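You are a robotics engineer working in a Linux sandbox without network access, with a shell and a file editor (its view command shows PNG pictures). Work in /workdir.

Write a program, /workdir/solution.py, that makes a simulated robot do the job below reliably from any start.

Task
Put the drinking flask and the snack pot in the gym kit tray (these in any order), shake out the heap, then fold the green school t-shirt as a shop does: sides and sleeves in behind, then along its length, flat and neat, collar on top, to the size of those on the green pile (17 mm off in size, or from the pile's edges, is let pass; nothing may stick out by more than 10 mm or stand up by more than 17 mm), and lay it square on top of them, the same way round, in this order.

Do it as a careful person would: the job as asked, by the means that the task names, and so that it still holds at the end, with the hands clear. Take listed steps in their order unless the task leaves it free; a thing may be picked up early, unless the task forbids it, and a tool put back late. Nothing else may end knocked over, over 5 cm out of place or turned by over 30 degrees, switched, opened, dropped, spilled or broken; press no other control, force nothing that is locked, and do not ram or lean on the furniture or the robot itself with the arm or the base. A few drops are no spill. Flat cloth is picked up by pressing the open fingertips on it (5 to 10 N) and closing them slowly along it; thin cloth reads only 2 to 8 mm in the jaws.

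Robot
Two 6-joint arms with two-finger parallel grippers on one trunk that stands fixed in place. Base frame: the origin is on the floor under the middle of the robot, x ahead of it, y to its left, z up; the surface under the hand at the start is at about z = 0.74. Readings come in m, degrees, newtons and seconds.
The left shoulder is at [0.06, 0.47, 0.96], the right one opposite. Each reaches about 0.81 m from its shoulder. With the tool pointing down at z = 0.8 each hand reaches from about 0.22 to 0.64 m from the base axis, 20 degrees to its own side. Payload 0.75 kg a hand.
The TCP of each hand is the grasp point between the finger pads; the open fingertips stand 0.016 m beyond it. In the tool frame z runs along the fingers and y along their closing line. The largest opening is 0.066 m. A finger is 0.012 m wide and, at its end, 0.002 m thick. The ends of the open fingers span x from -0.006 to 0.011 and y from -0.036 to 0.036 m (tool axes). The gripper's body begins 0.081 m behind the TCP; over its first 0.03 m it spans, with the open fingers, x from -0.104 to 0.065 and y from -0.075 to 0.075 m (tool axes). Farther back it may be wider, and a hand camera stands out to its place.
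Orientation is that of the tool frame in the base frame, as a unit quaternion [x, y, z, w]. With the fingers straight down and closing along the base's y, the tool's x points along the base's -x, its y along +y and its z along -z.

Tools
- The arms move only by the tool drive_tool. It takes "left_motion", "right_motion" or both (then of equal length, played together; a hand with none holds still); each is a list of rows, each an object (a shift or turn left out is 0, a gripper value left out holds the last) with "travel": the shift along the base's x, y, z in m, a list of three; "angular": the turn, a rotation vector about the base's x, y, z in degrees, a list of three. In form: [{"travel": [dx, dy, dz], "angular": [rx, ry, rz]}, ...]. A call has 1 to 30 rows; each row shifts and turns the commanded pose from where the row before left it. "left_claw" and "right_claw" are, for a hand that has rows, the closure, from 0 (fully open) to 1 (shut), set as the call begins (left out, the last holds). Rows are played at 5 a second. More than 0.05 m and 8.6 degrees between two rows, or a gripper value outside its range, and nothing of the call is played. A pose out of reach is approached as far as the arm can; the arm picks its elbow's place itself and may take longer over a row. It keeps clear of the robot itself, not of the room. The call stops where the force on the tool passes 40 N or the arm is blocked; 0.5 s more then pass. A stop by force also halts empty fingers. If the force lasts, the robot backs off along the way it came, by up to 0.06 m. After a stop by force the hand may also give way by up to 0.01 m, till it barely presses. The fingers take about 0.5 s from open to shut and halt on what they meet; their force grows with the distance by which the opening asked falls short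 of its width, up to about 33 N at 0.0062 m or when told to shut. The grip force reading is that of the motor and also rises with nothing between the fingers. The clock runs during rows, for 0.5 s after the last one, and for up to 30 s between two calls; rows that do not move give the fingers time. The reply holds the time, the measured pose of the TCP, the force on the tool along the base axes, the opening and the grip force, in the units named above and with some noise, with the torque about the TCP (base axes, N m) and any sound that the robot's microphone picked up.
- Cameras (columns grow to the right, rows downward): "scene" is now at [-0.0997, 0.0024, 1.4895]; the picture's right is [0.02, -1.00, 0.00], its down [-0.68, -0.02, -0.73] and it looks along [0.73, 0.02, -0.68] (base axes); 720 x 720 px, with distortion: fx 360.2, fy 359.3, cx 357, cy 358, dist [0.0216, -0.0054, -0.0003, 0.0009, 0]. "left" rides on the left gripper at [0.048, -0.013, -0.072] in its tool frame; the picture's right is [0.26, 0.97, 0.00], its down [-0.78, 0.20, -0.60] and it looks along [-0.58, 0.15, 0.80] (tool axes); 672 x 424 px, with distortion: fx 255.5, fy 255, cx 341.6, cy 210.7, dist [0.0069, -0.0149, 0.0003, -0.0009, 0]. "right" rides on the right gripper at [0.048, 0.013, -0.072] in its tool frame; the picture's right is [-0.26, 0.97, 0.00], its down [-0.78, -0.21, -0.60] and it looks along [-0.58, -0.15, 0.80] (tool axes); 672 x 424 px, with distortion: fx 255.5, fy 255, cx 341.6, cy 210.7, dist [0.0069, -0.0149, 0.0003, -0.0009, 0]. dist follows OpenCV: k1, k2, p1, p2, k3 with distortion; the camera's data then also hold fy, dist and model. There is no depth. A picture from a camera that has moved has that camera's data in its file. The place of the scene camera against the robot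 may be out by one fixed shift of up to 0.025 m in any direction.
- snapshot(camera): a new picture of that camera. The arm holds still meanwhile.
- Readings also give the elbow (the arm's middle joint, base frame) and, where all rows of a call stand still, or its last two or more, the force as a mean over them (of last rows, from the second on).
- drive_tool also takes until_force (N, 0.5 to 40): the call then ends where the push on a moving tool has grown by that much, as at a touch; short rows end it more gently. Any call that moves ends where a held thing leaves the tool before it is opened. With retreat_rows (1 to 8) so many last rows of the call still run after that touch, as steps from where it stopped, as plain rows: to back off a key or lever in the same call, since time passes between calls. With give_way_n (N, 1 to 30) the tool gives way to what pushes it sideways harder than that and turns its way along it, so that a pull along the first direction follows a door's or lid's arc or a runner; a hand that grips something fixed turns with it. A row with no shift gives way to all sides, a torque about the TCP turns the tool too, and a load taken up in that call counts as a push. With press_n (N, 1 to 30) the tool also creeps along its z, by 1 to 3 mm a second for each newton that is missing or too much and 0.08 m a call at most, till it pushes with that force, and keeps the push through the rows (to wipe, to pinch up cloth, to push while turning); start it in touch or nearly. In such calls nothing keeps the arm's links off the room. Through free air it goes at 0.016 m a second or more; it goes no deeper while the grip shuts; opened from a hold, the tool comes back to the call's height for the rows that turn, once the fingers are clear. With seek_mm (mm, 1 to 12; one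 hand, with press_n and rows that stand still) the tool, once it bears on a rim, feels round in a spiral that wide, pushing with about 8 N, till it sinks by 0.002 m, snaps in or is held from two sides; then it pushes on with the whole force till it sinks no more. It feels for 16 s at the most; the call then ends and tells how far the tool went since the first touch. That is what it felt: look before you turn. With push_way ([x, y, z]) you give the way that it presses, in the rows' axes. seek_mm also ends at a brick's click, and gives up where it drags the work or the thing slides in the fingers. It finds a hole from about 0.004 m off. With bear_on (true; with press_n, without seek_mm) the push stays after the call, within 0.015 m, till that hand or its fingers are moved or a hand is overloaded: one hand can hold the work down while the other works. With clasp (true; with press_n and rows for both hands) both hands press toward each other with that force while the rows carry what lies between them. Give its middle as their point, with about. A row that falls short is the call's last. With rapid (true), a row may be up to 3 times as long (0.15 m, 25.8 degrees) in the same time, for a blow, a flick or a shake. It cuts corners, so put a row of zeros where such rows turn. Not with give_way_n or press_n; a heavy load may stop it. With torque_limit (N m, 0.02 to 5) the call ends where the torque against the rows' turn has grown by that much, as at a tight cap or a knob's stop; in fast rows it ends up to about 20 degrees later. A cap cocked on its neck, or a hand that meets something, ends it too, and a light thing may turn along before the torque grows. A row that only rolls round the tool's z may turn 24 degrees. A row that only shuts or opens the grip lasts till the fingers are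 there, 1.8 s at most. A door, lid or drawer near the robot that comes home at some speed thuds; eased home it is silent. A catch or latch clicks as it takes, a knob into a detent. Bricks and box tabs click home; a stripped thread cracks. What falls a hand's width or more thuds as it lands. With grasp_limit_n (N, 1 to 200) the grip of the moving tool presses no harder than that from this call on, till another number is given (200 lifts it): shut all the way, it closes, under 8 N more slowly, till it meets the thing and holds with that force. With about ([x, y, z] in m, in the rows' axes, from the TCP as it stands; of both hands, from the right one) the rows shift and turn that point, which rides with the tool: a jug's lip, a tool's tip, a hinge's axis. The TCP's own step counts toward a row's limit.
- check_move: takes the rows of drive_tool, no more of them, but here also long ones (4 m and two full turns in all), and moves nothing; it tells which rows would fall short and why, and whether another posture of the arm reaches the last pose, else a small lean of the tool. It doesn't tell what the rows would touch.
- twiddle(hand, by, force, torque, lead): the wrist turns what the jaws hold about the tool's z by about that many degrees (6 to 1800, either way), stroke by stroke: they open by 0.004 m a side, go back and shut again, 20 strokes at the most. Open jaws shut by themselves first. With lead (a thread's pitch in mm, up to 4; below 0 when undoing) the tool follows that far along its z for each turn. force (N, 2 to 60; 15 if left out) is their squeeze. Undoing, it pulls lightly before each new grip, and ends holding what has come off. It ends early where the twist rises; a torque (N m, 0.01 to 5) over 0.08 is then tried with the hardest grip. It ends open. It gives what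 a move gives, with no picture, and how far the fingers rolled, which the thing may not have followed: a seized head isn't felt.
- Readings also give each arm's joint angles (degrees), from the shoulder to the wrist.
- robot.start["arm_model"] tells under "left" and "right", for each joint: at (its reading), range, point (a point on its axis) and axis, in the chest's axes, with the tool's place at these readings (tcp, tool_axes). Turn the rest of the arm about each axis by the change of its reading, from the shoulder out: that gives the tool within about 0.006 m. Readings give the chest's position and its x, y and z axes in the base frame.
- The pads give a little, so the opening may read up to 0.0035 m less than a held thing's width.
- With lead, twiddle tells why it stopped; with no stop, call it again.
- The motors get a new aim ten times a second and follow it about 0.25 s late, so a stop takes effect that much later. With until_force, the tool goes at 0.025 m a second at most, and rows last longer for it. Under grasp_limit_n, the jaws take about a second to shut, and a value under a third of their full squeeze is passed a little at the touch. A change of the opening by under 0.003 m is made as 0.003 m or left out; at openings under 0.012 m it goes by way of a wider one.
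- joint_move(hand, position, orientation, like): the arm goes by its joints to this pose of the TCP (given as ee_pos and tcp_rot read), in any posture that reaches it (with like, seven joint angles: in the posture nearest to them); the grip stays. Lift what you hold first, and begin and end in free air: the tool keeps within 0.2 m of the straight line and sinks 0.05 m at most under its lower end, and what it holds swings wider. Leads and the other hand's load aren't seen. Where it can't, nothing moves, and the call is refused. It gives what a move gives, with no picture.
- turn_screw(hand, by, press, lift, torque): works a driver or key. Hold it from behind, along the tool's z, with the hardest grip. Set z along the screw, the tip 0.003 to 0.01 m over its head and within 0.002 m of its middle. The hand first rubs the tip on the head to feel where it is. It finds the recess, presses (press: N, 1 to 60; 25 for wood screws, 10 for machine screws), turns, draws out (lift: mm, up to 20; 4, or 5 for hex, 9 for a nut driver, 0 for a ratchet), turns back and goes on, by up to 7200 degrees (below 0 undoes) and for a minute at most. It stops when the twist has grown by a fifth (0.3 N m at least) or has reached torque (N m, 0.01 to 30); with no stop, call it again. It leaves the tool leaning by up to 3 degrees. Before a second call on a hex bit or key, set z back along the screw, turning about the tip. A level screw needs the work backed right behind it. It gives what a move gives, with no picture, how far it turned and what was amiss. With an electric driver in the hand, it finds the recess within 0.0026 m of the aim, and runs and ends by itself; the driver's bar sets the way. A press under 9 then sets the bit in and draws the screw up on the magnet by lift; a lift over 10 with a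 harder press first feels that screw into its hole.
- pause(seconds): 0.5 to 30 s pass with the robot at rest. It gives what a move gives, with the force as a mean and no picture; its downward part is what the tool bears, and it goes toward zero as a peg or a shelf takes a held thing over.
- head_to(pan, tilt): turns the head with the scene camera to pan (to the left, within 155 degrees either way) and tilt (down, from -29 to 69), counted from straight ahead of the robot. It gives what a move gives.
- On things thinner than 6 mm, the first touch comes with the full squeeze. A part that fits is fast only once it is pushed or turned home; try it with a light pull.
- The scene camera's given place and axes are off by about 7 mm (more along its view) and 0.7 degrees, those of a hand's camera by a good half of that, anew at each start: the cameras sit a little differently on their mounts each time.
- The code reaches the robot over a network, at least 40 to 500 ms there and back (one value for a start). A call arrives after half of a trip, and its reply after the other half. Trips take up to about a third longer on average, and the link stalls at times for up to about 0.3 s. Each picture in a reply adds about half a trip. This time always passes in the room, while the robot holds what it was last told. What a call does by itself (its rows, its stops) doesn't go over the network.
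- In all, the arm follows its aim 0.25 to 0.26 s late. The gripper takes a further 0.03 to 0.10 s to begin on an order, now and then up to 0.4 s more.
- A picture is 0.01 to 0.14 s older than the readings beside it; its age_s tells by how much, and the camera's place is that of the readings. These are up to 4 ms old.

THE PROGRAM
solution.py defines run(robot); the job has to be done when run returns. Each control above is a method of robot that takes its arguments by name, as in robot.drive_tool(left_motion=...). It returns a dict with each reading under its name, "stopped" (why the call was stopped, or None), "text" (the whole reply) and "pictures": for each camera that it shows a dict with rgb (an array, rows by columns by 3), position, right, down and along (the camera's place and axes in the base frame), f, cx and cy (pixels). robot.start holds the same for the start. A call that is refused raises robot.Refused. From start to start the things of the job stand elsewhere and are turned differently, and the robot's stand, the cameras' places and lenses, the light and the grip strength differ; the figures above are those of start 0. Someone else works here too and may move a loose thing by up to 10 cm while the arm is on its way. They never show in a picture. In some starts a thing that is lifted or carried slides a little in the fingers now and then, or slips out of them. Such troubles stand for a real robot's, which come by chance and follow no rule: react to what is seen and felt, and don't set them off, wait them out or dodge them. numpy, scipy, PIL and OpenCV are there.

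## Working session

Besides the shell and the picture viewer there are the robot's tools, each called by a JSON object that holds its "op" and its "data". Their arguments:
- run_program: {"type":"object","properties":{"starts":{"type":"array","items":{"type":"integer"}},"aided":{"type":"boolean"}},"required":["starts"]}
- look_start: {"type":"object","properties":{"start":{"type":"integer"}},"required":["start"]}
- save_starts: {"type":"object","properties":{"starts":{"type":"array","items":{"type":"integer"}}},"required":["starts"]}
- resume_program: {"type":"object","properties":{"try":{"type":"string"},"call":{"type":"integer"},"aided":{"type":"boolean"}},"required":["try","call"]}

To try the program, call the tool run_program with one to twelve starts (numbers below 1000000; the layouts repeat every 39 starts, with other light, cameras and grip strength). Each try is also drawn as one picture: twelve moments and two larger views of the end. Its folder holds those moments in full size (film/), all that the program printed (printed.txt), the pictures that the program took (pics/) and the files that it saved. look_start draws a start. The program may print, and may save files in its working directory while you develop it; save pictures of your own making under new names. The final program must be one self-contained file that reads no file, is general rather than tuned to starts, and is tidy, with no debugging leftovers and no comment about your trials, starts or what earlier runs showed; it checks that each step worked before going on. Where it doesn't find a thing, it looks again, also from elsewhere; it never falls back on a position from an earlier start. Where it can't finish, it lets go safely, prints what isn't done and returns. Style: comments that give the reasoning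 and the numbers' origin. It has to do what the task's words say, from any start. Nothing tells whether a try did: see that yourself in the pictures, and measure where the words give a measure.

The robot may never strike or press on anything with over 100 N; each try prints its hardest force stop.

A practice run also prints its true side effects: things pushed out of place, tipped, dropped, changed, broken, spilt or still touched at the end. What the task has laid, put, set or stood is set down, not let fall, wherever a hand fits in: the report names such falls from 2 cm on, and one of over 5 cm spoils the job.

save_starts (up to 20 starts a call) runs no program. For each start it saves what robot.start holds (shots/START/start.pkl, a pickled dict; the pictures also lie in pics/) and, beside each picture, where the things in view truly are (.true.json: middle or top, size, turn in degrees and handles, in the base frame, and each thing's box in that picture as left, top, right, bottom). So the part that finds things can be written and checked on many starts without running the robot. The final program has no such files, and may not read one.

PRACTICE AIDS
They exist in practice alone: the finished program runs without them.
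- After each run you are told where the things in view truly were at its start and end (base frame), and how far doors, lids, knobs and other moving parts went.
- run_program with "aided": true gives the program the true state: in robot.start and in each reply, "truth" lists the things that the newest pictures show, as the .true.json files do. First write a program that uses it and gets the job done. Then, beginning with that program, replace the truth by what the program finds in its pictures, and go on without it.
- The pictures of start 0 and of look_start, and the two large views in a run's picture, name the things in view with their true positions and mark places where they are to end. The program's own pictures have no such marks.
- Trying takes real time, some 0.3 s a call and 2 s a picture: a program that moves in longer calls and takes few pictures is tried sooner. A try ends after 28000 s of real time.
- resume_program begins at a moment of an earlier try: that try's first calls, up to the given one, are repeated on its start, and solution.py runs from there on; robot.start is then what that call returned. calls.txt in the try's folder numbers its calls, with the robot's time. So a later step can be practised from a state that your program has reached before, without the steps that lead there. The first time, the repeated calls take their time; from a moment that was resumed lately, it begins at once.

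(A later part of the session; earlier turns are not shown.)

View /tmp/o.png

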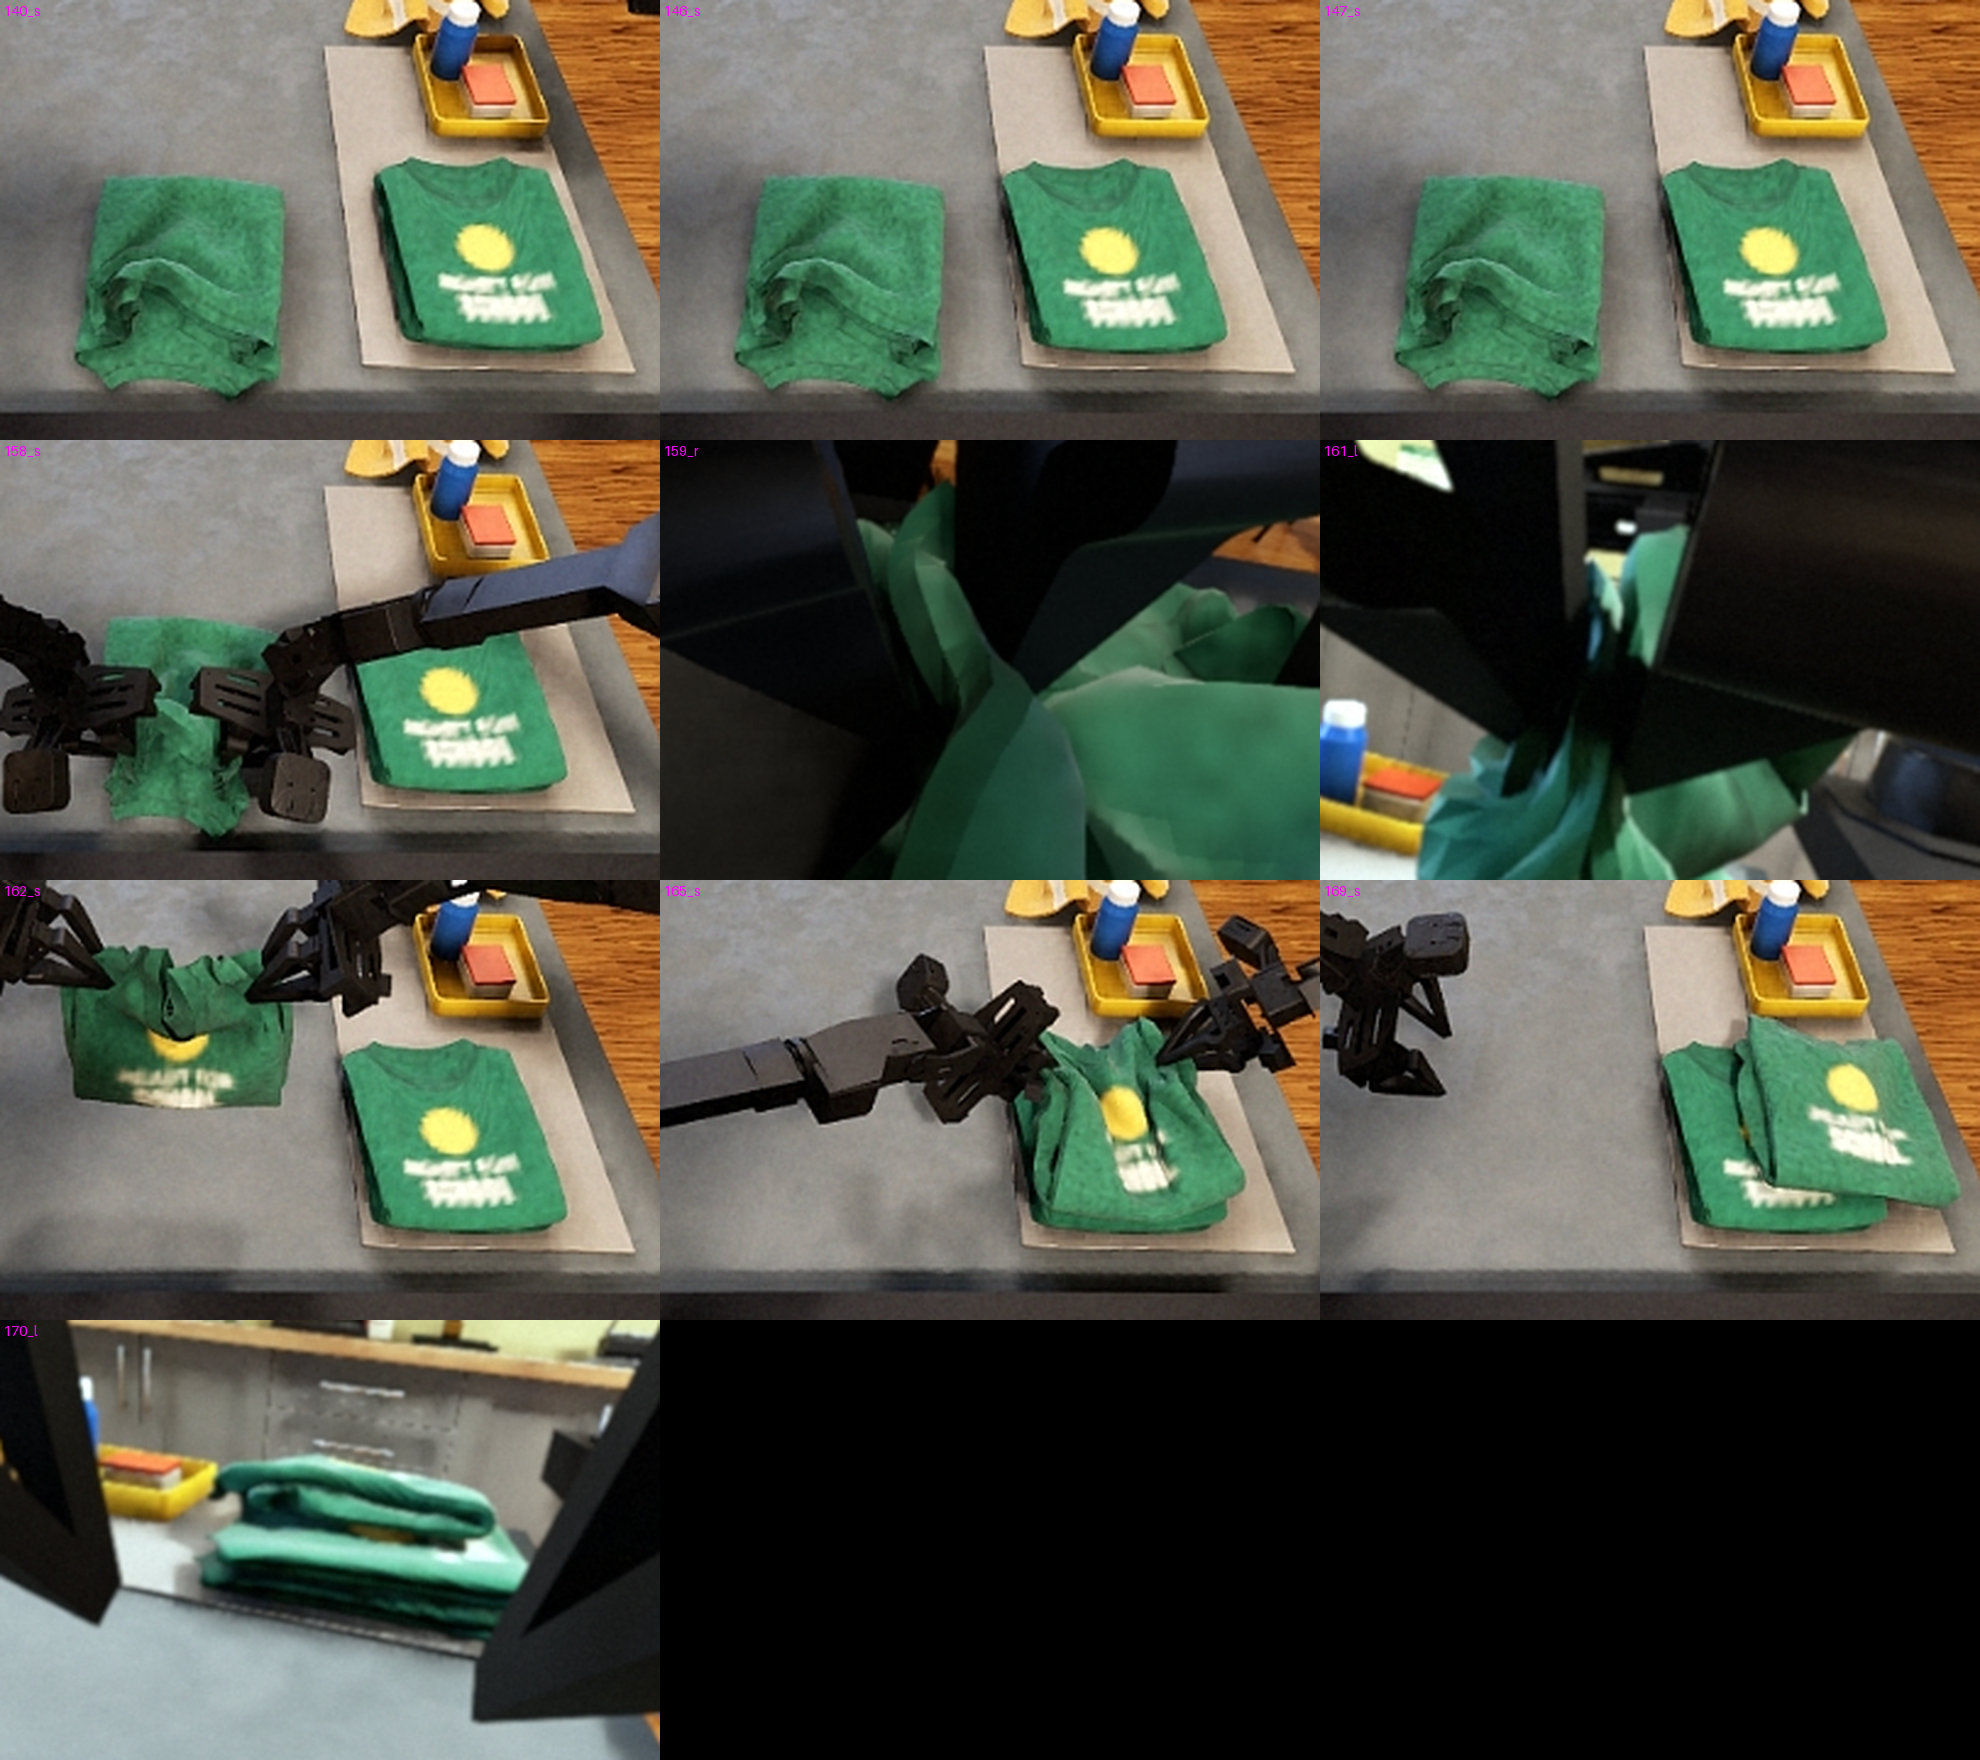

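```bash
cd /workdir/dev; ls; wc -l *.py; cat fold.py
```

```text
b.sh
bench.py
build.sh
cam.py
camera.py
cloth.py
debug.py
e1.py
fake.py
fold.py
handle.py
job.py
lg.sh
lib0.py
m1.py
mont.py
motion.py
off.py
old
sheet.py
stow.py
t_cal.py
t_col.py
t_th.py
things.py
unfold.py
  123 bench.py
   23 cam.py
   97 camera.py
  176 cloth.py
   66 debug.py
   15 e1.py
   24 fake.py
  284 fold.py
  123 handle.py
   33 job.py
  141 lib0.py
    6 m1.py
    9 mont.py
  199 motion.py
   27 off.py
   11 sheet.py
  113 stow.py
   25 t_cal.py
   29 t_col.py
   22 t_th.py
  106 things.py
   98 unfold.py
 1750 total


# ----------------------------------------------------------------------------------------------
# Folding
# ----------------------------------------------------------------------------------------------
# The shirt lies across the table, its collar at either hand.
SLIDE = 3               # newtons: enough to take the cloth along, which slides on the table as a whole


def print_faces_robot(bench):
    view, left, right = bench.look(), bench.tip("left"), bench.tip("right")
    share, drop = np.meshgrid(np.linspace(-0.2, 1.2, 100), np.linspace(-0.05, 0.40, 90))
    sheet = right + (left - right) * share[..., None] - UP * drop[..., None]
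    cells = printed(view.sample(likeness(view, bench.balance, *GREEN), sheet), view.sample(view.rgb, sheet)).sum()
    log('print cells', cells)  #dbg
    return cells > 40       # the sun alone fills some 150 of these cells


def lay_by_side(bench, collar_hand, face_down, faces_robot=None):
    """Held at hem and shoulder, the shirt hangs with what lies beyond the grips folded over. It is laid
    towards the robot or away, whichever gives the wanted face. Returns the side that lies open."""
    ys = {"right": -0.095, "left": bench.span() + 0.012 - 0.095}
    swing = 90 - bearing(bench.spot("left") - bench.spot("right"))      # the fingers turn with the fold
    out = {hand: outwards(hand, (0.45, ys[hand])) for hand in HANDS}
    yaws = {hand: out[hand] + np.clip(wrap(yaw_of(bench.wish[hand]) + swing - out[hand]), -100, 100) for hand in HANDS}
    hang(bench, abreast(ys, [(0.42, 0.46)], yaws), shakes=1)
    if faces_robot is None:
        faces_robot = print_faces_robot(bench)
    free = FAR if faces_robot == face_down else NEAR
    paths = abreast(ys, LAY[free], yaws)
    for hand in HANDS:
        paths[hand][-1][0][1] -= SIDE[hand] * 0.005
    if free == FAR and collar_hand == "right":      # laid askew, the far sleeve comes within its reach
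        for (tip, _), shift in zip(paths["left"][2:], (0.02, 0.045, 0.06)):
            tip[:2] += (shift, -shift / 12)
    spread(bench, paths)
    return free


def first_side(bench, hem_hand, collar_hand):
    """Lifted face up by a fold line, the shirt lets that side and its sleeve drop behind it. It ends
    face down with them on top. Returns its picture, its pose, its open side and where the crease is."""
    face_down, faces_robot, held = False, None, SHOULDER_GRIP
    for attempt in range(6):
        free = lay_by_side(bench, collar_hand, face_down, faces_robot)
        side = free * SIDE[collar_hand]
        hem, yaw = bench.spot(hem_hand), bearing(bench.spot(collar_hand) - bench.spot(hem_hand))
        wipe_off(bench, np.array([free, 0.0]))
        cloth, edge = see_shirt(bench), EDGE[EDGE[:, 1] * side > 0.03 - FOLD_LINE]
        pose = cloth.fit(np.r_[hem + turned((-0.015, held * side), yaw), yaw], edge)
        astray = np.mean(np.abs(cloth.gaps(on_shirt(pose, edge))) > 0.012)
        crease = (cloth.sides(pose, np.linspace(0.03, 0.36, 7)) * -side).max(1)
        log('FLAT', face_down, free, np.round(pose, 3).tolist(), 'astray', round(astray, 2), 'crease', np.round(crease, 3), 'print', len(cloth.print))  #dbg
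        if astray > 0.45:
            raise Trouble("the shirt does not lie flat")
        # The print fills 1400 cells. Later on, a side that is folded in front may hide it.
        face_down = len(cloth.print) < 60 and (face_down or attempt == 0)
        if face_down and astray < 0.2 and np.abs(crease - PACKET_WIDE / 2).max() < 0.02:
            return cloth, pose, side, np.median(crease)
        grips = {}
        for hand, end, sense in ((hem_hand, 0.0, 1), (collar_hand, 0.40, -1)):
            inwards = way(pose[2]) * sense
            line = on_shirt(pose, (end, FOLD_LINE * side)) + np.arange(-0.03, 0.04, 0.001)[:, None] * inwards
            grips[hand] = (line[np.argmax(cloth.gaps(line) < 0)], inwards, bearing(inwards))
        take_hold(bench, grips)
        face_down, faces_robot, held = not face_down, face_down == (free == NEAR), FOLD_LINE
    raise Trouble("the first side does not fold")


def second_side(bench, hands, cloth, pose, side, crease):
    """Turns the open side over by the hem's corner and the sleeve's tip. The fingers close across the
    fold, so that the cloth has only to bend at their ends, not to twist."""
    out, grips = way(pose[2] + 90) * side, {}
    for hand, part in zip(hands, ("hem", "sleeve")):
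        tip, inner = on_shirt(pose, CORNERS[part, side])
        corner = cloth.corner_near(tip, inner)
        if corner is None:
            raise Trouble(f"the {part} is not where it should be")
        log('SIDE2', np.round(in_shirt(pose, corner), 3))  #dbg
        grips[hand] = (corner, unit(inner - tip), pose[2])
    take_hold(bench, grips)
    paths = {}
    for hand, rolled in zip(hands, (-0.004, 0.016)):        # the sleeve has the other to roll over
        # Shutting, the inner finger has drawn the whole shirt after it by half the opening.
        start = bench.spot(hand)
        reach = (start - pose[:2]) @ out - (PACKET_WIDE - crease) - PINCH / 2 - rolled / 2
        paths[hand] = [(at(start - out * 2 * reach * share, rise * reach + above), None) for share, rise, above in
                       ((0.15, 0.45, 0.025), (0.5, 0.75, 0.025), (0.85, 0.4, 0.016), (1, 0, 0.012))]
    carry(bench, paths, speed=0.13, rows=[2, 3, 3, 2])
    bench.look()  #dbg
    wipe_off(bench, -out, {hand: (PARK[hand], tool(-30 * SIDE[hand])) for hand in HANDS})


def see_strip(bench, yaw):
    cloth = see_shirt(bench, 0.008)
    pose, length, widths = cloth.oblong(yaw)
    log('STRIP', np.round(pose, 3), round(length, 3), np.round(widths, 3))  #dbg
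    if abs(length - SHIRT_LONG) > 0.04 or np.abs(widths - PACKET_WIDE).max() > 0.03:
        raise Trouble("the sides are not folded in neatly")
    return cloth, pose


def slide_strip(bench, pose, sense):
    """The shut fingers press on the strip and slide it round by the side `sense`, till it lies straight
    ahead with the collar at the table's near edge."""
    start, end = on_shirt(pose, (SHIRT_LONG / 2, 0)), np.array([TABLE_X[0] + SHIRT_LONG / 2, 0.0])
    turn = wrap(180 - pose[2]) * 1.07       # soft arms and cloth give back some of it

    def hands_at(share, heights):
        yaw = pose[2] + turn * share
        # On the way its corners stay on the table and off the board.
        x = max(start[0] + (end[0] - start[0]) * share, TABLE_X[0] - 0.01 + np.abs(way(yaw)) @ (SHIRT_LONG, PACKET_WIDE) / 2)
        middle = np.array([x, end[1] + (start[1] - end[1]) * math.cos(share * math.pi / 2)])
        spots = {hand: middle + way(yaw) * 0.115 * sense * SIDE[hand] for hand in HANDS}
        return {hand: (at(spots[hand], heights[hand]),
                       tool(yaw - 135 * sense - 50 * SIDE[hand], 10, outwards(hand, spots[hand]))) for hand in HANDS}

    above, low = (hands_at(0, dict.fromkeys(HANDS, height)) for height in (0.1, 0.04))
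    bench.go({hand: [above[hand], low[hand]] for hand in HANDS}, claw=1)
    bench.move({hand: [(at(low[hand][0], 0.014) - bench.lag(hand), None)] for hand in HANDS}, speed=0.06)
    bench.press(HANDS, SLIDE, rows=4)
    steps = [hands_at(share, {hand: bench.aim[hand][0][2] - TABLE for hand in HANDS}) for share in np.arange(1, 7) / 6]
    bench.go({hand: [step[hand] for step in steps] for hand in HANDS}, speed=0.09, press_n=SLIDE, push_way=[0, 0, -1])
    bench.go({hand: [(bench.aim[hand][0] + UP * 0.09, None), (at((0.44, 0.24 * SIDE[hand]), 0.15), tool(-50 * SIDE[hand], 15))]
              for hand in HANDS}, claw=closure(PINCH))


VARIANT = [0]  #dbg
def end_grips(cloth, pose):
    """The outer finger starts on the table beyond the corner, or it would gather only the flap."""
    sides, grips = cloth.sides(pose, [0.03])[0], {}
    for hand, side in zip(HANDS, sides):
        inwards = way(pose[2] + 45 * SIDE[hand])
        grips[hand] = (on_shirt(pose, (0, side)) - inwards * 0.002, inwards, bearing(inwards) + 90)
    return grips


def turn_strip(bench, collar_hand):
    """Both hands reach both of its ends only if it lies straight ahead. Returns its picture and pose."""
    sense = SIDE[collar_hand]
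    cloth, pose = see_strip(bench, 90 * sense)
    for attempt in range(3):
        slide_strip(bench, pose, sense)
        cloth, pose = see_strip(bench, 180 * sense)
        if abs(wrap(pose[2] - 180)) < 8 and all(in_reach(hand, point + inwards * INSET)
                                                for hand, (point, inwards, _) in end_grips(cloth, pose).items()):
            return cloth, pose
    raise Trouble("the shirt does not slide into place")


def fold_length(bench, cloth, pose):
    """The hem goes over onto the shoulders, so the sleeves stay flat where they lie."""
    take_hold(bench, end_grips(cloth, pose), 0.05)
    # Held nearly as wide as it lies, the hem does not sag, and its plies stay together.
    frame, half = from_other_end(pose, SHIRT_LONG), np.ptp(cloth.sides(pose, [0.03])) / 2 - 0.024
    # Drawn out a little first, the strip lies taut and leaves room at the platform for the next grip.
    drawn = np.mean([in_shirt(frame, bench.spot(hand))[0] for hand in HANDS]) + 0.05
    carry(bench, {hand: [(at(on_shirt(frame, (drawn, half * SIDE[hand])), 0.035), None)] for hand in HANDS}, speed=0.1)
    # The collar may have moved aside by a centimetre, and the hem has to follow it.
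    aside = see_shirt(bench, 0.008).sides(frame, [0.09, 0.12]).mean()
    log('ASIDE', round(aside, 3), 'half', round(half, 3))  #dbg
    end = drawn - 2 * (SHIRT_LONG - PACKET_LONG - 0.028)        # the grip and the crease take up the rest
    # The hem comes down steeply, as it would drag the lower half along once it lay on it.
    # Its last centimetre does just that, which smooths it.
    stations = ((0.31, 0.11, 118, 42), (0.19, 0.16, 90, 40), (0.075, 0.135, 62, 38), (0.022, 0.07, 45, 36),
                (0, 0.025, 40, 34), (-0.012, 0.02, 38, 34))
    carry(bench, {hand: [(at(on_shirt(frame, (end + ahead, aside + half * SIDE[hand])), height),
                          side_turn(hand, frame[2] - 90 * SIDE[hand], roll, lean))
                         for ahead, height, roll, lean in stations] for hand in HANDS}, speed=0.14)
    wipe_off(bench, {hand: way(frame[2] + 160 * SIDE[hand]) * 1.3 for hand in HANDS},
             {hand: (PARK[hand], tool(-40 * SIDE[hand])) for hand in HANDS}, rise=0.008)


def side_turn(hand, towards, roll, lean):
    """The tool's turn for a hand that points `towards` the cloth from its side. `roll` runs from 180
    to 0 degrees as the cloth is turned over."""
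    return tool(towards - SIDE[hand] * (90 - roll), lean, towards)


HELD_FROM_END, HELD_HALF = 0.074, 0.07     # the side grips: from the collar's end and from the middle line
BOARD_LEFT = -0.165
LAY_REACH = 0.755       # from the left shoulder, with the fingers just over the pile


def push_pile(bench, aside):
    """The right hand's open fingertips push the pile so far to the left. Two points keep it square.
    They have to pass over the board and under the upper shirt, so they feel for the ground first."""
    push = way(bench.pile[2] + 90) * np.sign(aside)
    turn = tool(bench.pile[2] + 90, 25, bearing(push))      # leant, the fingers keep off the shirts on top
    start = bench.pile[:2] - push * (PACKET_WIDE / 2 + FINGER_EDGE + 0.025)
    end, back = start + push * (abs(aside) + 0.025), -turn.apply(UP)
    bench.go({"right": [(at(bench.aim["right"][0], max(bench.aim["right"][0][2] - TABLE, 0.16)), None),
                        (at(start, 0.015) + back * 0.14, turn), (at(start, 0.015), None)]}, claw=0)
    bench.press(["right"], 3, rows=10)
    height = bench.tip("right")[2] - TABLE + 0.016 - (BOARD if start[1] < BOARD_LEFT else 0)
    log('GROUND', np.round(bench.tip("right"), 3), round(height, 3))  #dbg
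    bench.go({"right": [(at(start, height + 0.02), None), (at(start, height), None), (at(end, height), None), (None, None)]}, speed=0.06)
    log('PUSHED', np.round(bench.tip("right") - at(end, height), 3))  #dbg
    off = at(end - push * 0.02, height)
    bench.go({"right": [(off, None), (off + back * 0.15, None), (PARK["right"] + (0, -0.1, 0), tool(40))]})
    bench.pile = bench.pile + np.r_[push, 0] * abs(aside)


def draw_pile_near(bench):
    """The left arm is too short for the pile's far end, so the pile comes up to 9 cm to meet it.
    Returns how far it has come."""
    home = bench.pile = bench.find("pile", near=(bench.pile, 0.13))
    for attempt in range(3):
        ahead, aside = on_shirt(bench.pile, (PACKET_LONG / 2 - HELD_FROM_END + 0.01, HELD_HALF)) - SHOULDER["left"][:2]
        short = -aside - math.sqrt(LAY_REACH ** 2 - ahead ** 2)
        if short < 0:
            return bench.pile[1] - home[1]
        push_pile(bench, short + 0.012)
        bench.pile = bench.find("pile", near=(bench.pile, 0.13))
    raise Trouble("the pile does not slide")


def take_packet(bench):
    """The hands take the face-down packet by its sides, where they get both hem and shoulders."""
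    cloth = see_shirt(bench, 0.012)
    pose, length, widths = cloth.oblong(180)
    pose, length = from_other_end(pose, length), length - 0.008     # the crease's roll hides so much table
    log('PACKET', np.round(pose, 3), round(length, 3), np.round(widths, 3))  #dbg
    if abs(length - PACKET_LONG) > 0.03 or np.abs(widths - PACKET_WIDE).max() > 0.035:
        raise Trouble("the length is not folded neatly")
    sides = dict(zip(HANDS, cloth.sides(pose, [HELD_FROM_END])[0, ::-1]))
    opening, deep, drawn = 0.048, 0.045, 0.0
    steps = [(opening * share, deep - drawn * (1 - share)) for share in (1, 0.72, 0.45, 0.15, 0)]

    def grip(hand, gap, inner):
        """The outer finger on the table, the inner one on the squeezed packet, so far from its edge."""
        lean = math.degrees(math.asin(0.011 / max(gap, 0.027)))
        spot = on_shirt(pose, (HELD_FROM_END, sides[hand] + (gap / 2 * way(lean)[0] - inner) * SIDE[hand]))
        return at(spot, 0.011 - gap / 2 * way(lean)[1]), side_turn(hand, pose[2] - 90 * SIDE[hand], 0, lean)

    bench.go({hand: [(at((0.32, 0.2 * SIDE[hand]), 0.15), side_turn(hand, pose[2] - 90 * SIDE[hand], 60, 12))] for hand in HANDS})
    press_on(bench, {hand: grip(hand, *steps[0]) for hand in HANDS}, opening, 0.008, 4)
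    shifts = {hand: bench.aim[hand][0] - grip(hand, *steps[0])[0] for hand in HANDS}
    for gap, inner in steps[1:]:
        bench.move({hand: [(grip(hand, gap, inner)[0] + shifts[hand], grip(hand, gap, inner)[1])] for hand in HANDS}, claw=closure(gap))
    if len(shut(bench, HANDS)) < 2:
        raise Trouble("the fingers get no hold of the folded shirt")
    bench.look(); bench.picture("right")  #dbg
    return pose, length


def lay_on_pile(bench):
    """Lifted by its open end, the packet hangs with its flaps locked in. Its crease is set on the
    pile's near edge and the collar laid down away from the robot, which turns it face up."""
    pose, length = take_packet(bench)
    hanging, half, top = length - HELD_FROM_END - 0.002, bench.span() / 2 + 0.011, BOARD + PILE_TALL
    start = np.r_[(bench.spot("left") + bench.spot("right")) / 2, pose[2]]

    def follow(frame, stations, speed, lags=dict.fromkeys(HANDS, 0)):
        paths = {hand: [] for hand in HANDS}
        for hand in HANDS:
            for ahead, height, roll, lean in stations:
                spot = on_shirt(frame, (ahead, (half - 0.011 * max(1 - roll / 70, 0)) * SIDE[hand]))
                # Nearly at its full length over the pile, the left arm must point the way it reaches.
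                towards = outwards(hand, spot) if hand == "left" and frame is not start else frame[2] - 90 * SIDE[hand]
                paths[hand].append((at(spot, height) - lags[hand], side_turn(hand, towards, roll, lean)))
        carry(bench, paths, speed=speed)

    over = top + hanging + 0.045
    follow(start, [(0, 0.025, 5, 25), (0.015, 0.07, 30, 38), (0.07, 0.14, 70, 45), (0.07, over, 95, 50)], 0.13)
    bench.picture("left")  #dbg
    seen, fit = locate(bench.look(), bench.balance, "pile", bench.pile, 0.13)
    if fit > FOUND and np.linalg.norm(seen[:2] - bench.pile[:2]) > 0.012:
        bench.pile = seen
    crease = np.r_[on_shirt(bench.pile, (0.008 - length / 2, 0)) + (0.005, -0.004), bench.pile[2]]

    def arc(angle):
        ahead, rise = way(angle) * (hanging - 0.01 - 0.012 * min(angle / 45, 1))
        return 0.01 + ahead, top + 0.01 + rise, min(195 - angle, 180), 55

    log('END', 'pile', np.round(bench.pile, 3), 'half', round(half, 3))  #dbg
    follow(crease, [(0.01, over, 100, 55)] + [arc(angle) for angle in (90, 65, 42, 22)], 0.12)
    follow(crease, [arc(6)], 0.06, {hand: bench.lag(hand) for hand in HANDS})
    bench.look()  #dbg
    let_go(bench, HANDS, 0.015)
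    outs = {hand: bench.aim[hand][0] + np.r_[way(bench.pile[2] + 90 * SIDE[hand]) * 0.04, 0.015] for hand in HANDS}
    bench.go({hand: [(out, None), (out + (0, 0.03 * SIDE[hand], 0.07), None)] for hand, out in outs.items()}, speed=0.1)
    bench.go({"left": [(at((0.38, 0.06), 0.13), tool(-90, 35))], "right": [(PARK["right"] + (0, -0.1, 0), tool(0))]}, claw=0)
    bench.look(); bench.picture("left")  #dbg
```

```bash
cd /workdir/dev; cat handle.py job.py e1.py m1.py b.sh debug.py
```

```text
# ----------------------------------------------------------------------------------------------
# Handling cloth
# ----------------------------------------------------------------------------------------------
NEAR_EDGE = 0.25        # nearer than this, an upright gripper would meet the robot's own platform
PINCH_REACH = 0.70      # from the shoulder; farther out the fingers lean too much for a firm pinch
HOLDS, FIRM = 0.0008, 0.002     # empty jaws read 0, a pinch of front and back together 2.4 mm or more
PINCH, INSET = 0.04, 0.016      # the opening for a pinch, and how far in from the edge its middle lies
ASIDE = {"left": (0.33, 0.36), "right": (0.33, -0.32)}      # from here the hands hide none of the shirt
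# The hands' stations (x, height) that lay a hanging shirt with its lower end NEAR or FAR.
NEAR, FAR = 1, -1
LAY = {NEAR: [(0.26, 0.42), (0.28, 0.32), (0.37, 0.18), (0.49, 0.07), (0.605, 0.012)],
       FAR: [(0.63, 0.42), (0.61, 0.32), (0.52, 0.18), (0.40, 0.07), (0.28, 0.012)]}


def in_reach(hand, xy):
    return xy[0] > NEAR_EDGE and np.linalg.norm(xy - SHOULDER[hand][:2]) < PINCH_REACH


def pinch_turn(hand, xy, yaw):
    """The tool's turn for a pinch: both fingertips level, closing as nearly across `yaw` as the
    reach allows."""
    out = outwards(hand, xy)
    options = [(abs(wrap(out + aside - yaw, 180)) + 0.2 * abs(aside) + lean + 2 * max(lean - 30, 0), out + aside, lean)
               for aside in range(-90, 91, 6) for lean in range(0, 51, 2)]
    for _, yaw, lean in sorted(options):
        if xy[0] > NEAR_EDGE + 0.002 * lean * way(yaw)[0]:
            turn = tool(yaw, lean)
            if all(reachable(hand, at(xy, height), turn) for height in (-0.01, 0.02)):
                return turn
    raise Trouble("the cloth is out of reach")


def press_on(bench, poses, opening, floor=0.0, force=7):
    """Presses the open fingertips on the cloth. poses: {hand: (xy, turn)}."""
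    bench.go({hand: [(at(bench.aim[hand][0], max(bench.aim[hand][0][2] - TABLE, 0.07)), None),
                     (at(xy, floor + 0.09), turn), (at(xy, floor + 0.03), None)] for hand, (xy, turn) in poses.items()},
             claw=closure(opening))
    # The tips touch at a reading up to 7 mm off the table's height, so the last bit goes by feel.
    bench.move({hand: [(at(xy, floor + 0.008) - bench.lag(hand), None)] for hand, (xy, _) in poses.items()}, speed=0.06)
    bench.press(poses, force, rows=5)


def shut(bench, hands, rows=3):
    """Returns the hands that then hold cloth."""
    for attempt in range(3):
        bench.grip(hands, 0, rows)
        if all(bench.opening(hand) < 0.02 for hand in hands):
            break
    return [hand for hand in holding(bench, hands) if bench.opening(hand) > FIRM]


def take_hold(bench, grips, opening=PINCH):
    """Pinches the cloth's edge. grips: {hand: (point on the edge, way inwards, yaw)}. A hand that
    gets too little tries again, wider and farther in."""
    for attempt in range(3):
        spots = {hand: point + inwards * (INSET + 0.006 * attempt) for hand, (point, inwards, _) in grips.items()}
        press_on(bench, {hand: (spots[hand], pinch_turn(hand, spots[hand], grips[hand][2])) for hand in grips},
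                 opening + 0.005 * attempt)
        got = shut(bench, grips, rows=6)
        grips = {hand: grip for hand, grip in grips.items() if hand not in got}
        if not grips:
            return
        log('MISSED', list(grips))  #dbg
        let_go(bench, grips)
    raise Trouble("the fingers get no hold of the cloth")


def tip_grip(cloth, point):
    inwards = cloth.inwards(point)
    return point, inwards, bearing(inwards)


def holding(bench, hands=HANDS):
    return [hand for hand in hands if HOLDS < bench.opening(hand) < 0.025]


def carry(bench, paths, **options):
    """A move at whose end all its hands must still hold the cloth."""
    bench.go(paths, **options)
    if len(holding(bench, paths)) < len(paths):
        raise Trouble("the shirt has slipped from the fingers")


def let_go(bench, hands, opening=0.03):
    for attempt in range(4):            # a gripper may start late
        hands = [hand for hand in hands if bench.opening(hand) < opening - 0.004]
        if hands:
            bench.grip(hands, opening + 0.001 * attempt, rows=3)


def wipe_off(bench, direction, ends=None, rise=0.02):
    """The fingers open a little and leave sideways, which lays down the cloth that stood between them."""
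    let_go(bench, HANDS, 0.016)
    ends = ends or {hand: aloft(hand, ASIDE[hand], 0.15) for hand in HANDS}
    ways = direction if isinstance(direction, dict) else dict.fromkeys(HANDS, direction)
    bench.go({hand: [(bench.aim[hand][0] + np.r_[ways[hand] * 0.025, height], None) for height in (rise, 0.08)] + [ends[hand]]
              for hand in HANDS})


def aloft(hand, xy, height, yaw=None):
    """A way point whose tool leans outwards the more the higher and farther it is, which keeps the
    wrist bent by some 35 degrees and the elbow well short of straight."""
    lean = 115 * height + 120 * max(np.linalg.norm(xy - SHOULDER[hand][:2]) - 0.52, 0)
    return at(xy, height), tool(outwards(hand, xy) if yaw is None else yaw, lean, outwards(hand, xy))


def abreast(ys, stations, yaws=None):
    """Paths through the stations (x, height) that keep each hand at its y."""
    return {hand: [aloft(hand, (x, ys[hand]), height, yaws and yaws[hand]) for x, height in stations] for hand in HANDS}


def hang(bench, paths, shakes):
    """Lifts the shirt along these paths and shakes it out."""
    carry(bench, {hand: [(bench.aim[hand][0] + UP * 0.09, None)] + path for hand, path in paths.items()})
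    carry(bench, {hand: [(bench.aim[hand][0] - UP * 0.1, None), (None, None),
                         (bench.aim[hand][0], None), (None, None)] * shakes for hand in paths}, speed=0.7, rapid=True)


def spread(bench, paths):
    """Swings the hanging shirt out, so that its lower end lands first, and draws it flat."""
    carry(bench, paths, speed=0.7, rows=[2, 2, 2, 3, 4], rapid=True)


# ----------------------------------------------------------------------------------------------
# The job
# ----------------------------------------------------------------------------------------------
def lay_aside(bench):
    """Whatever cloth is held comes down on the bare table; then the hands let go and make way."""
    held = holding(bench)
    if held:
        shift = np.array([0, max(-0.08 - min(bench.spot(hand)[1] for hand in held), 0), 0])
        ends = {hand: np.clip(bench.tip(hand) + shift, (0.28, -1, 0), (0.55, 0.42, 2)) for hand in held}
        bench.move({hand: [(np.maximum(ends[hand], (0, -1, TABLE + 0.1)), None), (at(ends[hand], 0.03), None)] for hand in held})
    let_go(bench, HANDS)
    bench.park()


def fold_shirt(bench, attempts):
    for attempt in range(attempts):
        try:
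            bench.pile = bench.find("pile", near=((0.38, -0.31), 0.13))
            pickle.dump(bench.pile, open('pile.pkl', 'wb'))  #dbg
            hands = shake_out(bench)
            second_side(bench, hands, *first_side(bench, *hands))
            bench.late = True  #dbg
            fold_length(bench, *turn_strip(bench, hands[1]))
            lay_on_pile(bench)
            return
        except Trouble as trouble:
            print(f"Starting again: {trouble}.")
            log('TROUBLE', trouble)  #dbg
            if hasattr(bench, 'late'): raise  #dbg
            lay_aside(bench)
    raise Trouble("the shirt would not fold")

def pile_truth(tag):
    for t in TRUTH[0] or []:
        if t['name']=='green school t-shirt': log(tag,'shirt',t['centre'],t['corners'],t['top_z'])
    log(tag,'pile',[(t['centre'],t['yaw']) for t in TRUTH[0] or [] if t['name']=='folded green t-shirt'])

@guarded
def run(robot):
    VARIANT[0]=int(os.path.basename(os.getcwd())[:3])%2; log('VARIANT',VARIANT,time.ctime())
    b=resumed(robot,'028_start46')
    fold_length(b,*see_strip(b,180))
    come=draw_pile_near(b); pile_truth('NEAR')
    lay_on_pile(b); pile_truth('LAID')
    if 0:
        b.park(['left']); push_pile(b,-come); b.look(); pile_truth('END')

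@guarded
def run(robot):
    b=Bench(robot); b.calibrate()
    pickle.dump((b.fix,b.offset,b.balance,b.hand_balance),open('cal.pkl','wb'))
    stow(b); fold_shirt(b,2); print('done')
#!/bin/sh
/workdir/dev/build.sh motion camera things bench stow cloth handle unfold fold job debug "$@"

# ---- development only
import os, time, pickle, sys
START=int(os.getcwd().split('start')[-1].split('_')[0]) if 'start' in os.path.basename(os.getcwd()) else 0
_T0=time.time(); _LOG=open('log.txt','a') if 'runs' in os.getcwd() else sys.stdout
TRUTH=[None]; PICS=[]
def log(*a):
    print(*a,file=_LOG,flush=True)
def truth(name='green school t-shirt'):
    t=[x for x in (TRUTH[0] or []) if x['name']==name]
    return t[0] if t else None
_move=Arms.move; _pic=Arms.picture; _NCALL=[0]
def _caller():
    f=sys._getframe(2)
    while f.f_code.co_name in('go','carry','follow'): f=f.f_back
    return f
def _lmove(s,paths,*a,**k):
    stop=_move(s,paths,*a,**k); r=s.reply
    o='[%4.0f|%5.1f] %s'%(time.time()-_T0,r['clock'],(_caller()).f_code.co_name[:12].ljust(12))
    for h in paths:
        z=s.turn(h).apply(UP)
        o+=' %s %s e=%s l=%.0f F=%s w=%.1f'%(h[0].upper(),np.round(s.tip(h),3),np.round((s.tip(h)-s.aim[h][0])*1000).astype(int),np.degrees(np.arccos(min(-z[2],1))),np.round(r[h+'_contact_force']).astype(int),r[h+'_width']*1000)
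    ex=[l for l in r['text'].split('\n') if not l.startswith(('left_','right_','clock','chest','head','left joints allow','right joints allow','stops so far'))]
    log(o,*ex); _state(s)
    return stop
def _lpic(s,camera):
    r=s.robot.snapshot(camera=camera); TRUTH[0]=r.get('truth') or TRUTH[0]; t=truth()
    f=sorted(x for x in os.listdir('pics') if x.endswith(camera+'.png'))
    f=f[-1] if f else '?'
    log('  pic',f,*((t['own_corners'],t.get('neck'),'open',t['lies_open'],'top',t['top_z']) if t and camera=='scene' else ()))
    PICS.append(dict(file=f,reply={k:v for k,v in s.reply.items() if k not in('pictures','truth')},truth=TRUTH[0],aim={h:(s.aim[h][0],s.aim[h][1].as_quat()) for h in HANDS},wish={h:s.wish[h].as_quat() for h in HANDS}))
    pickle.dump(PICS,open('pics.pkl','wb')); _state(s)
    return r['pictures'][camera]
Arms.move=_lmove; Arms.picture=_lpic

_locate=locate
def locate(view,balance,name,near,within):
    p,q=_locate(view,balance,name,near,within)
    N={'pot':'snack pot','flask':'drinking flask','tray':'gym kit tray','pile':'folded green t-shirt'}
    t=truth(N.get(name))
    log('  locate',name,np.round(p,3),'q=%.2f'%q,*(('err',np.round((p[:2]-t['centre'][:2])*1000)) if t else ()))
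    return p,q
def guarded(f):
    def run(robot):
        try: f(robot)
        except Exception as e:
            import traceback; log(traceback.format_exc()); print('ERR',repr(e)[:100])
    return run
def resumed(robot,run_dir):
    """dev: a Bench in the state of an earlier run at this moment"""
    d='/workdir/runs/'+run_dir; now=robot.start['clock']; log('resume at',now,sorted(robot.start)[:4])
    b=Bench(robot)
    b.fix,b.offset,b.balance,b.hand_balance=pickle.load(open(d+'/cal.pkl','rb'))[:4]
    pickle.dump((b.fix,b.offset,b.balance,b.hand_balance),open('cal.pkl','wb'))
    if os.path.exists(d+'/pile.pkl'): b.pile=pickle.load(open(d+'/pile.pkl','rb')); pickle.dump(b.pile,open('pile.pkl','wb'))
    if os.path.exists(d+'/states.pkl'): S=pickle.load(open(d+'/states.pkl','rb'))
    else: S=[dict(p,clock=p['reply']['clock']) for p in pickle.load(open(d+'/pics.pkl','rb'))]
    p=[p for p in S if p['clock']<=now+0.05][-1]
    for h in HANDS:
        b.aim[h]=(p['aim'][h][0],Rotation.from_quat(p['aim'][h][1])); b.wish[h]=Rotation.from_quat(p['wish'][h]) if 'wish' in p else b.aim[h][1]
    STATES.append(p)
    return b
STATES=[]
def _state(s):
    STATES.append(dict(clock=s.reply['clock'],aim={h:(s.aim[h][0],s.aim[h][1].as_quat()) for h in HANDS},wish={h:s.wish[h].as_quat() for h in HANDS}))
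    pickle.dump(STATES,open('states.pkl','wb'))
```

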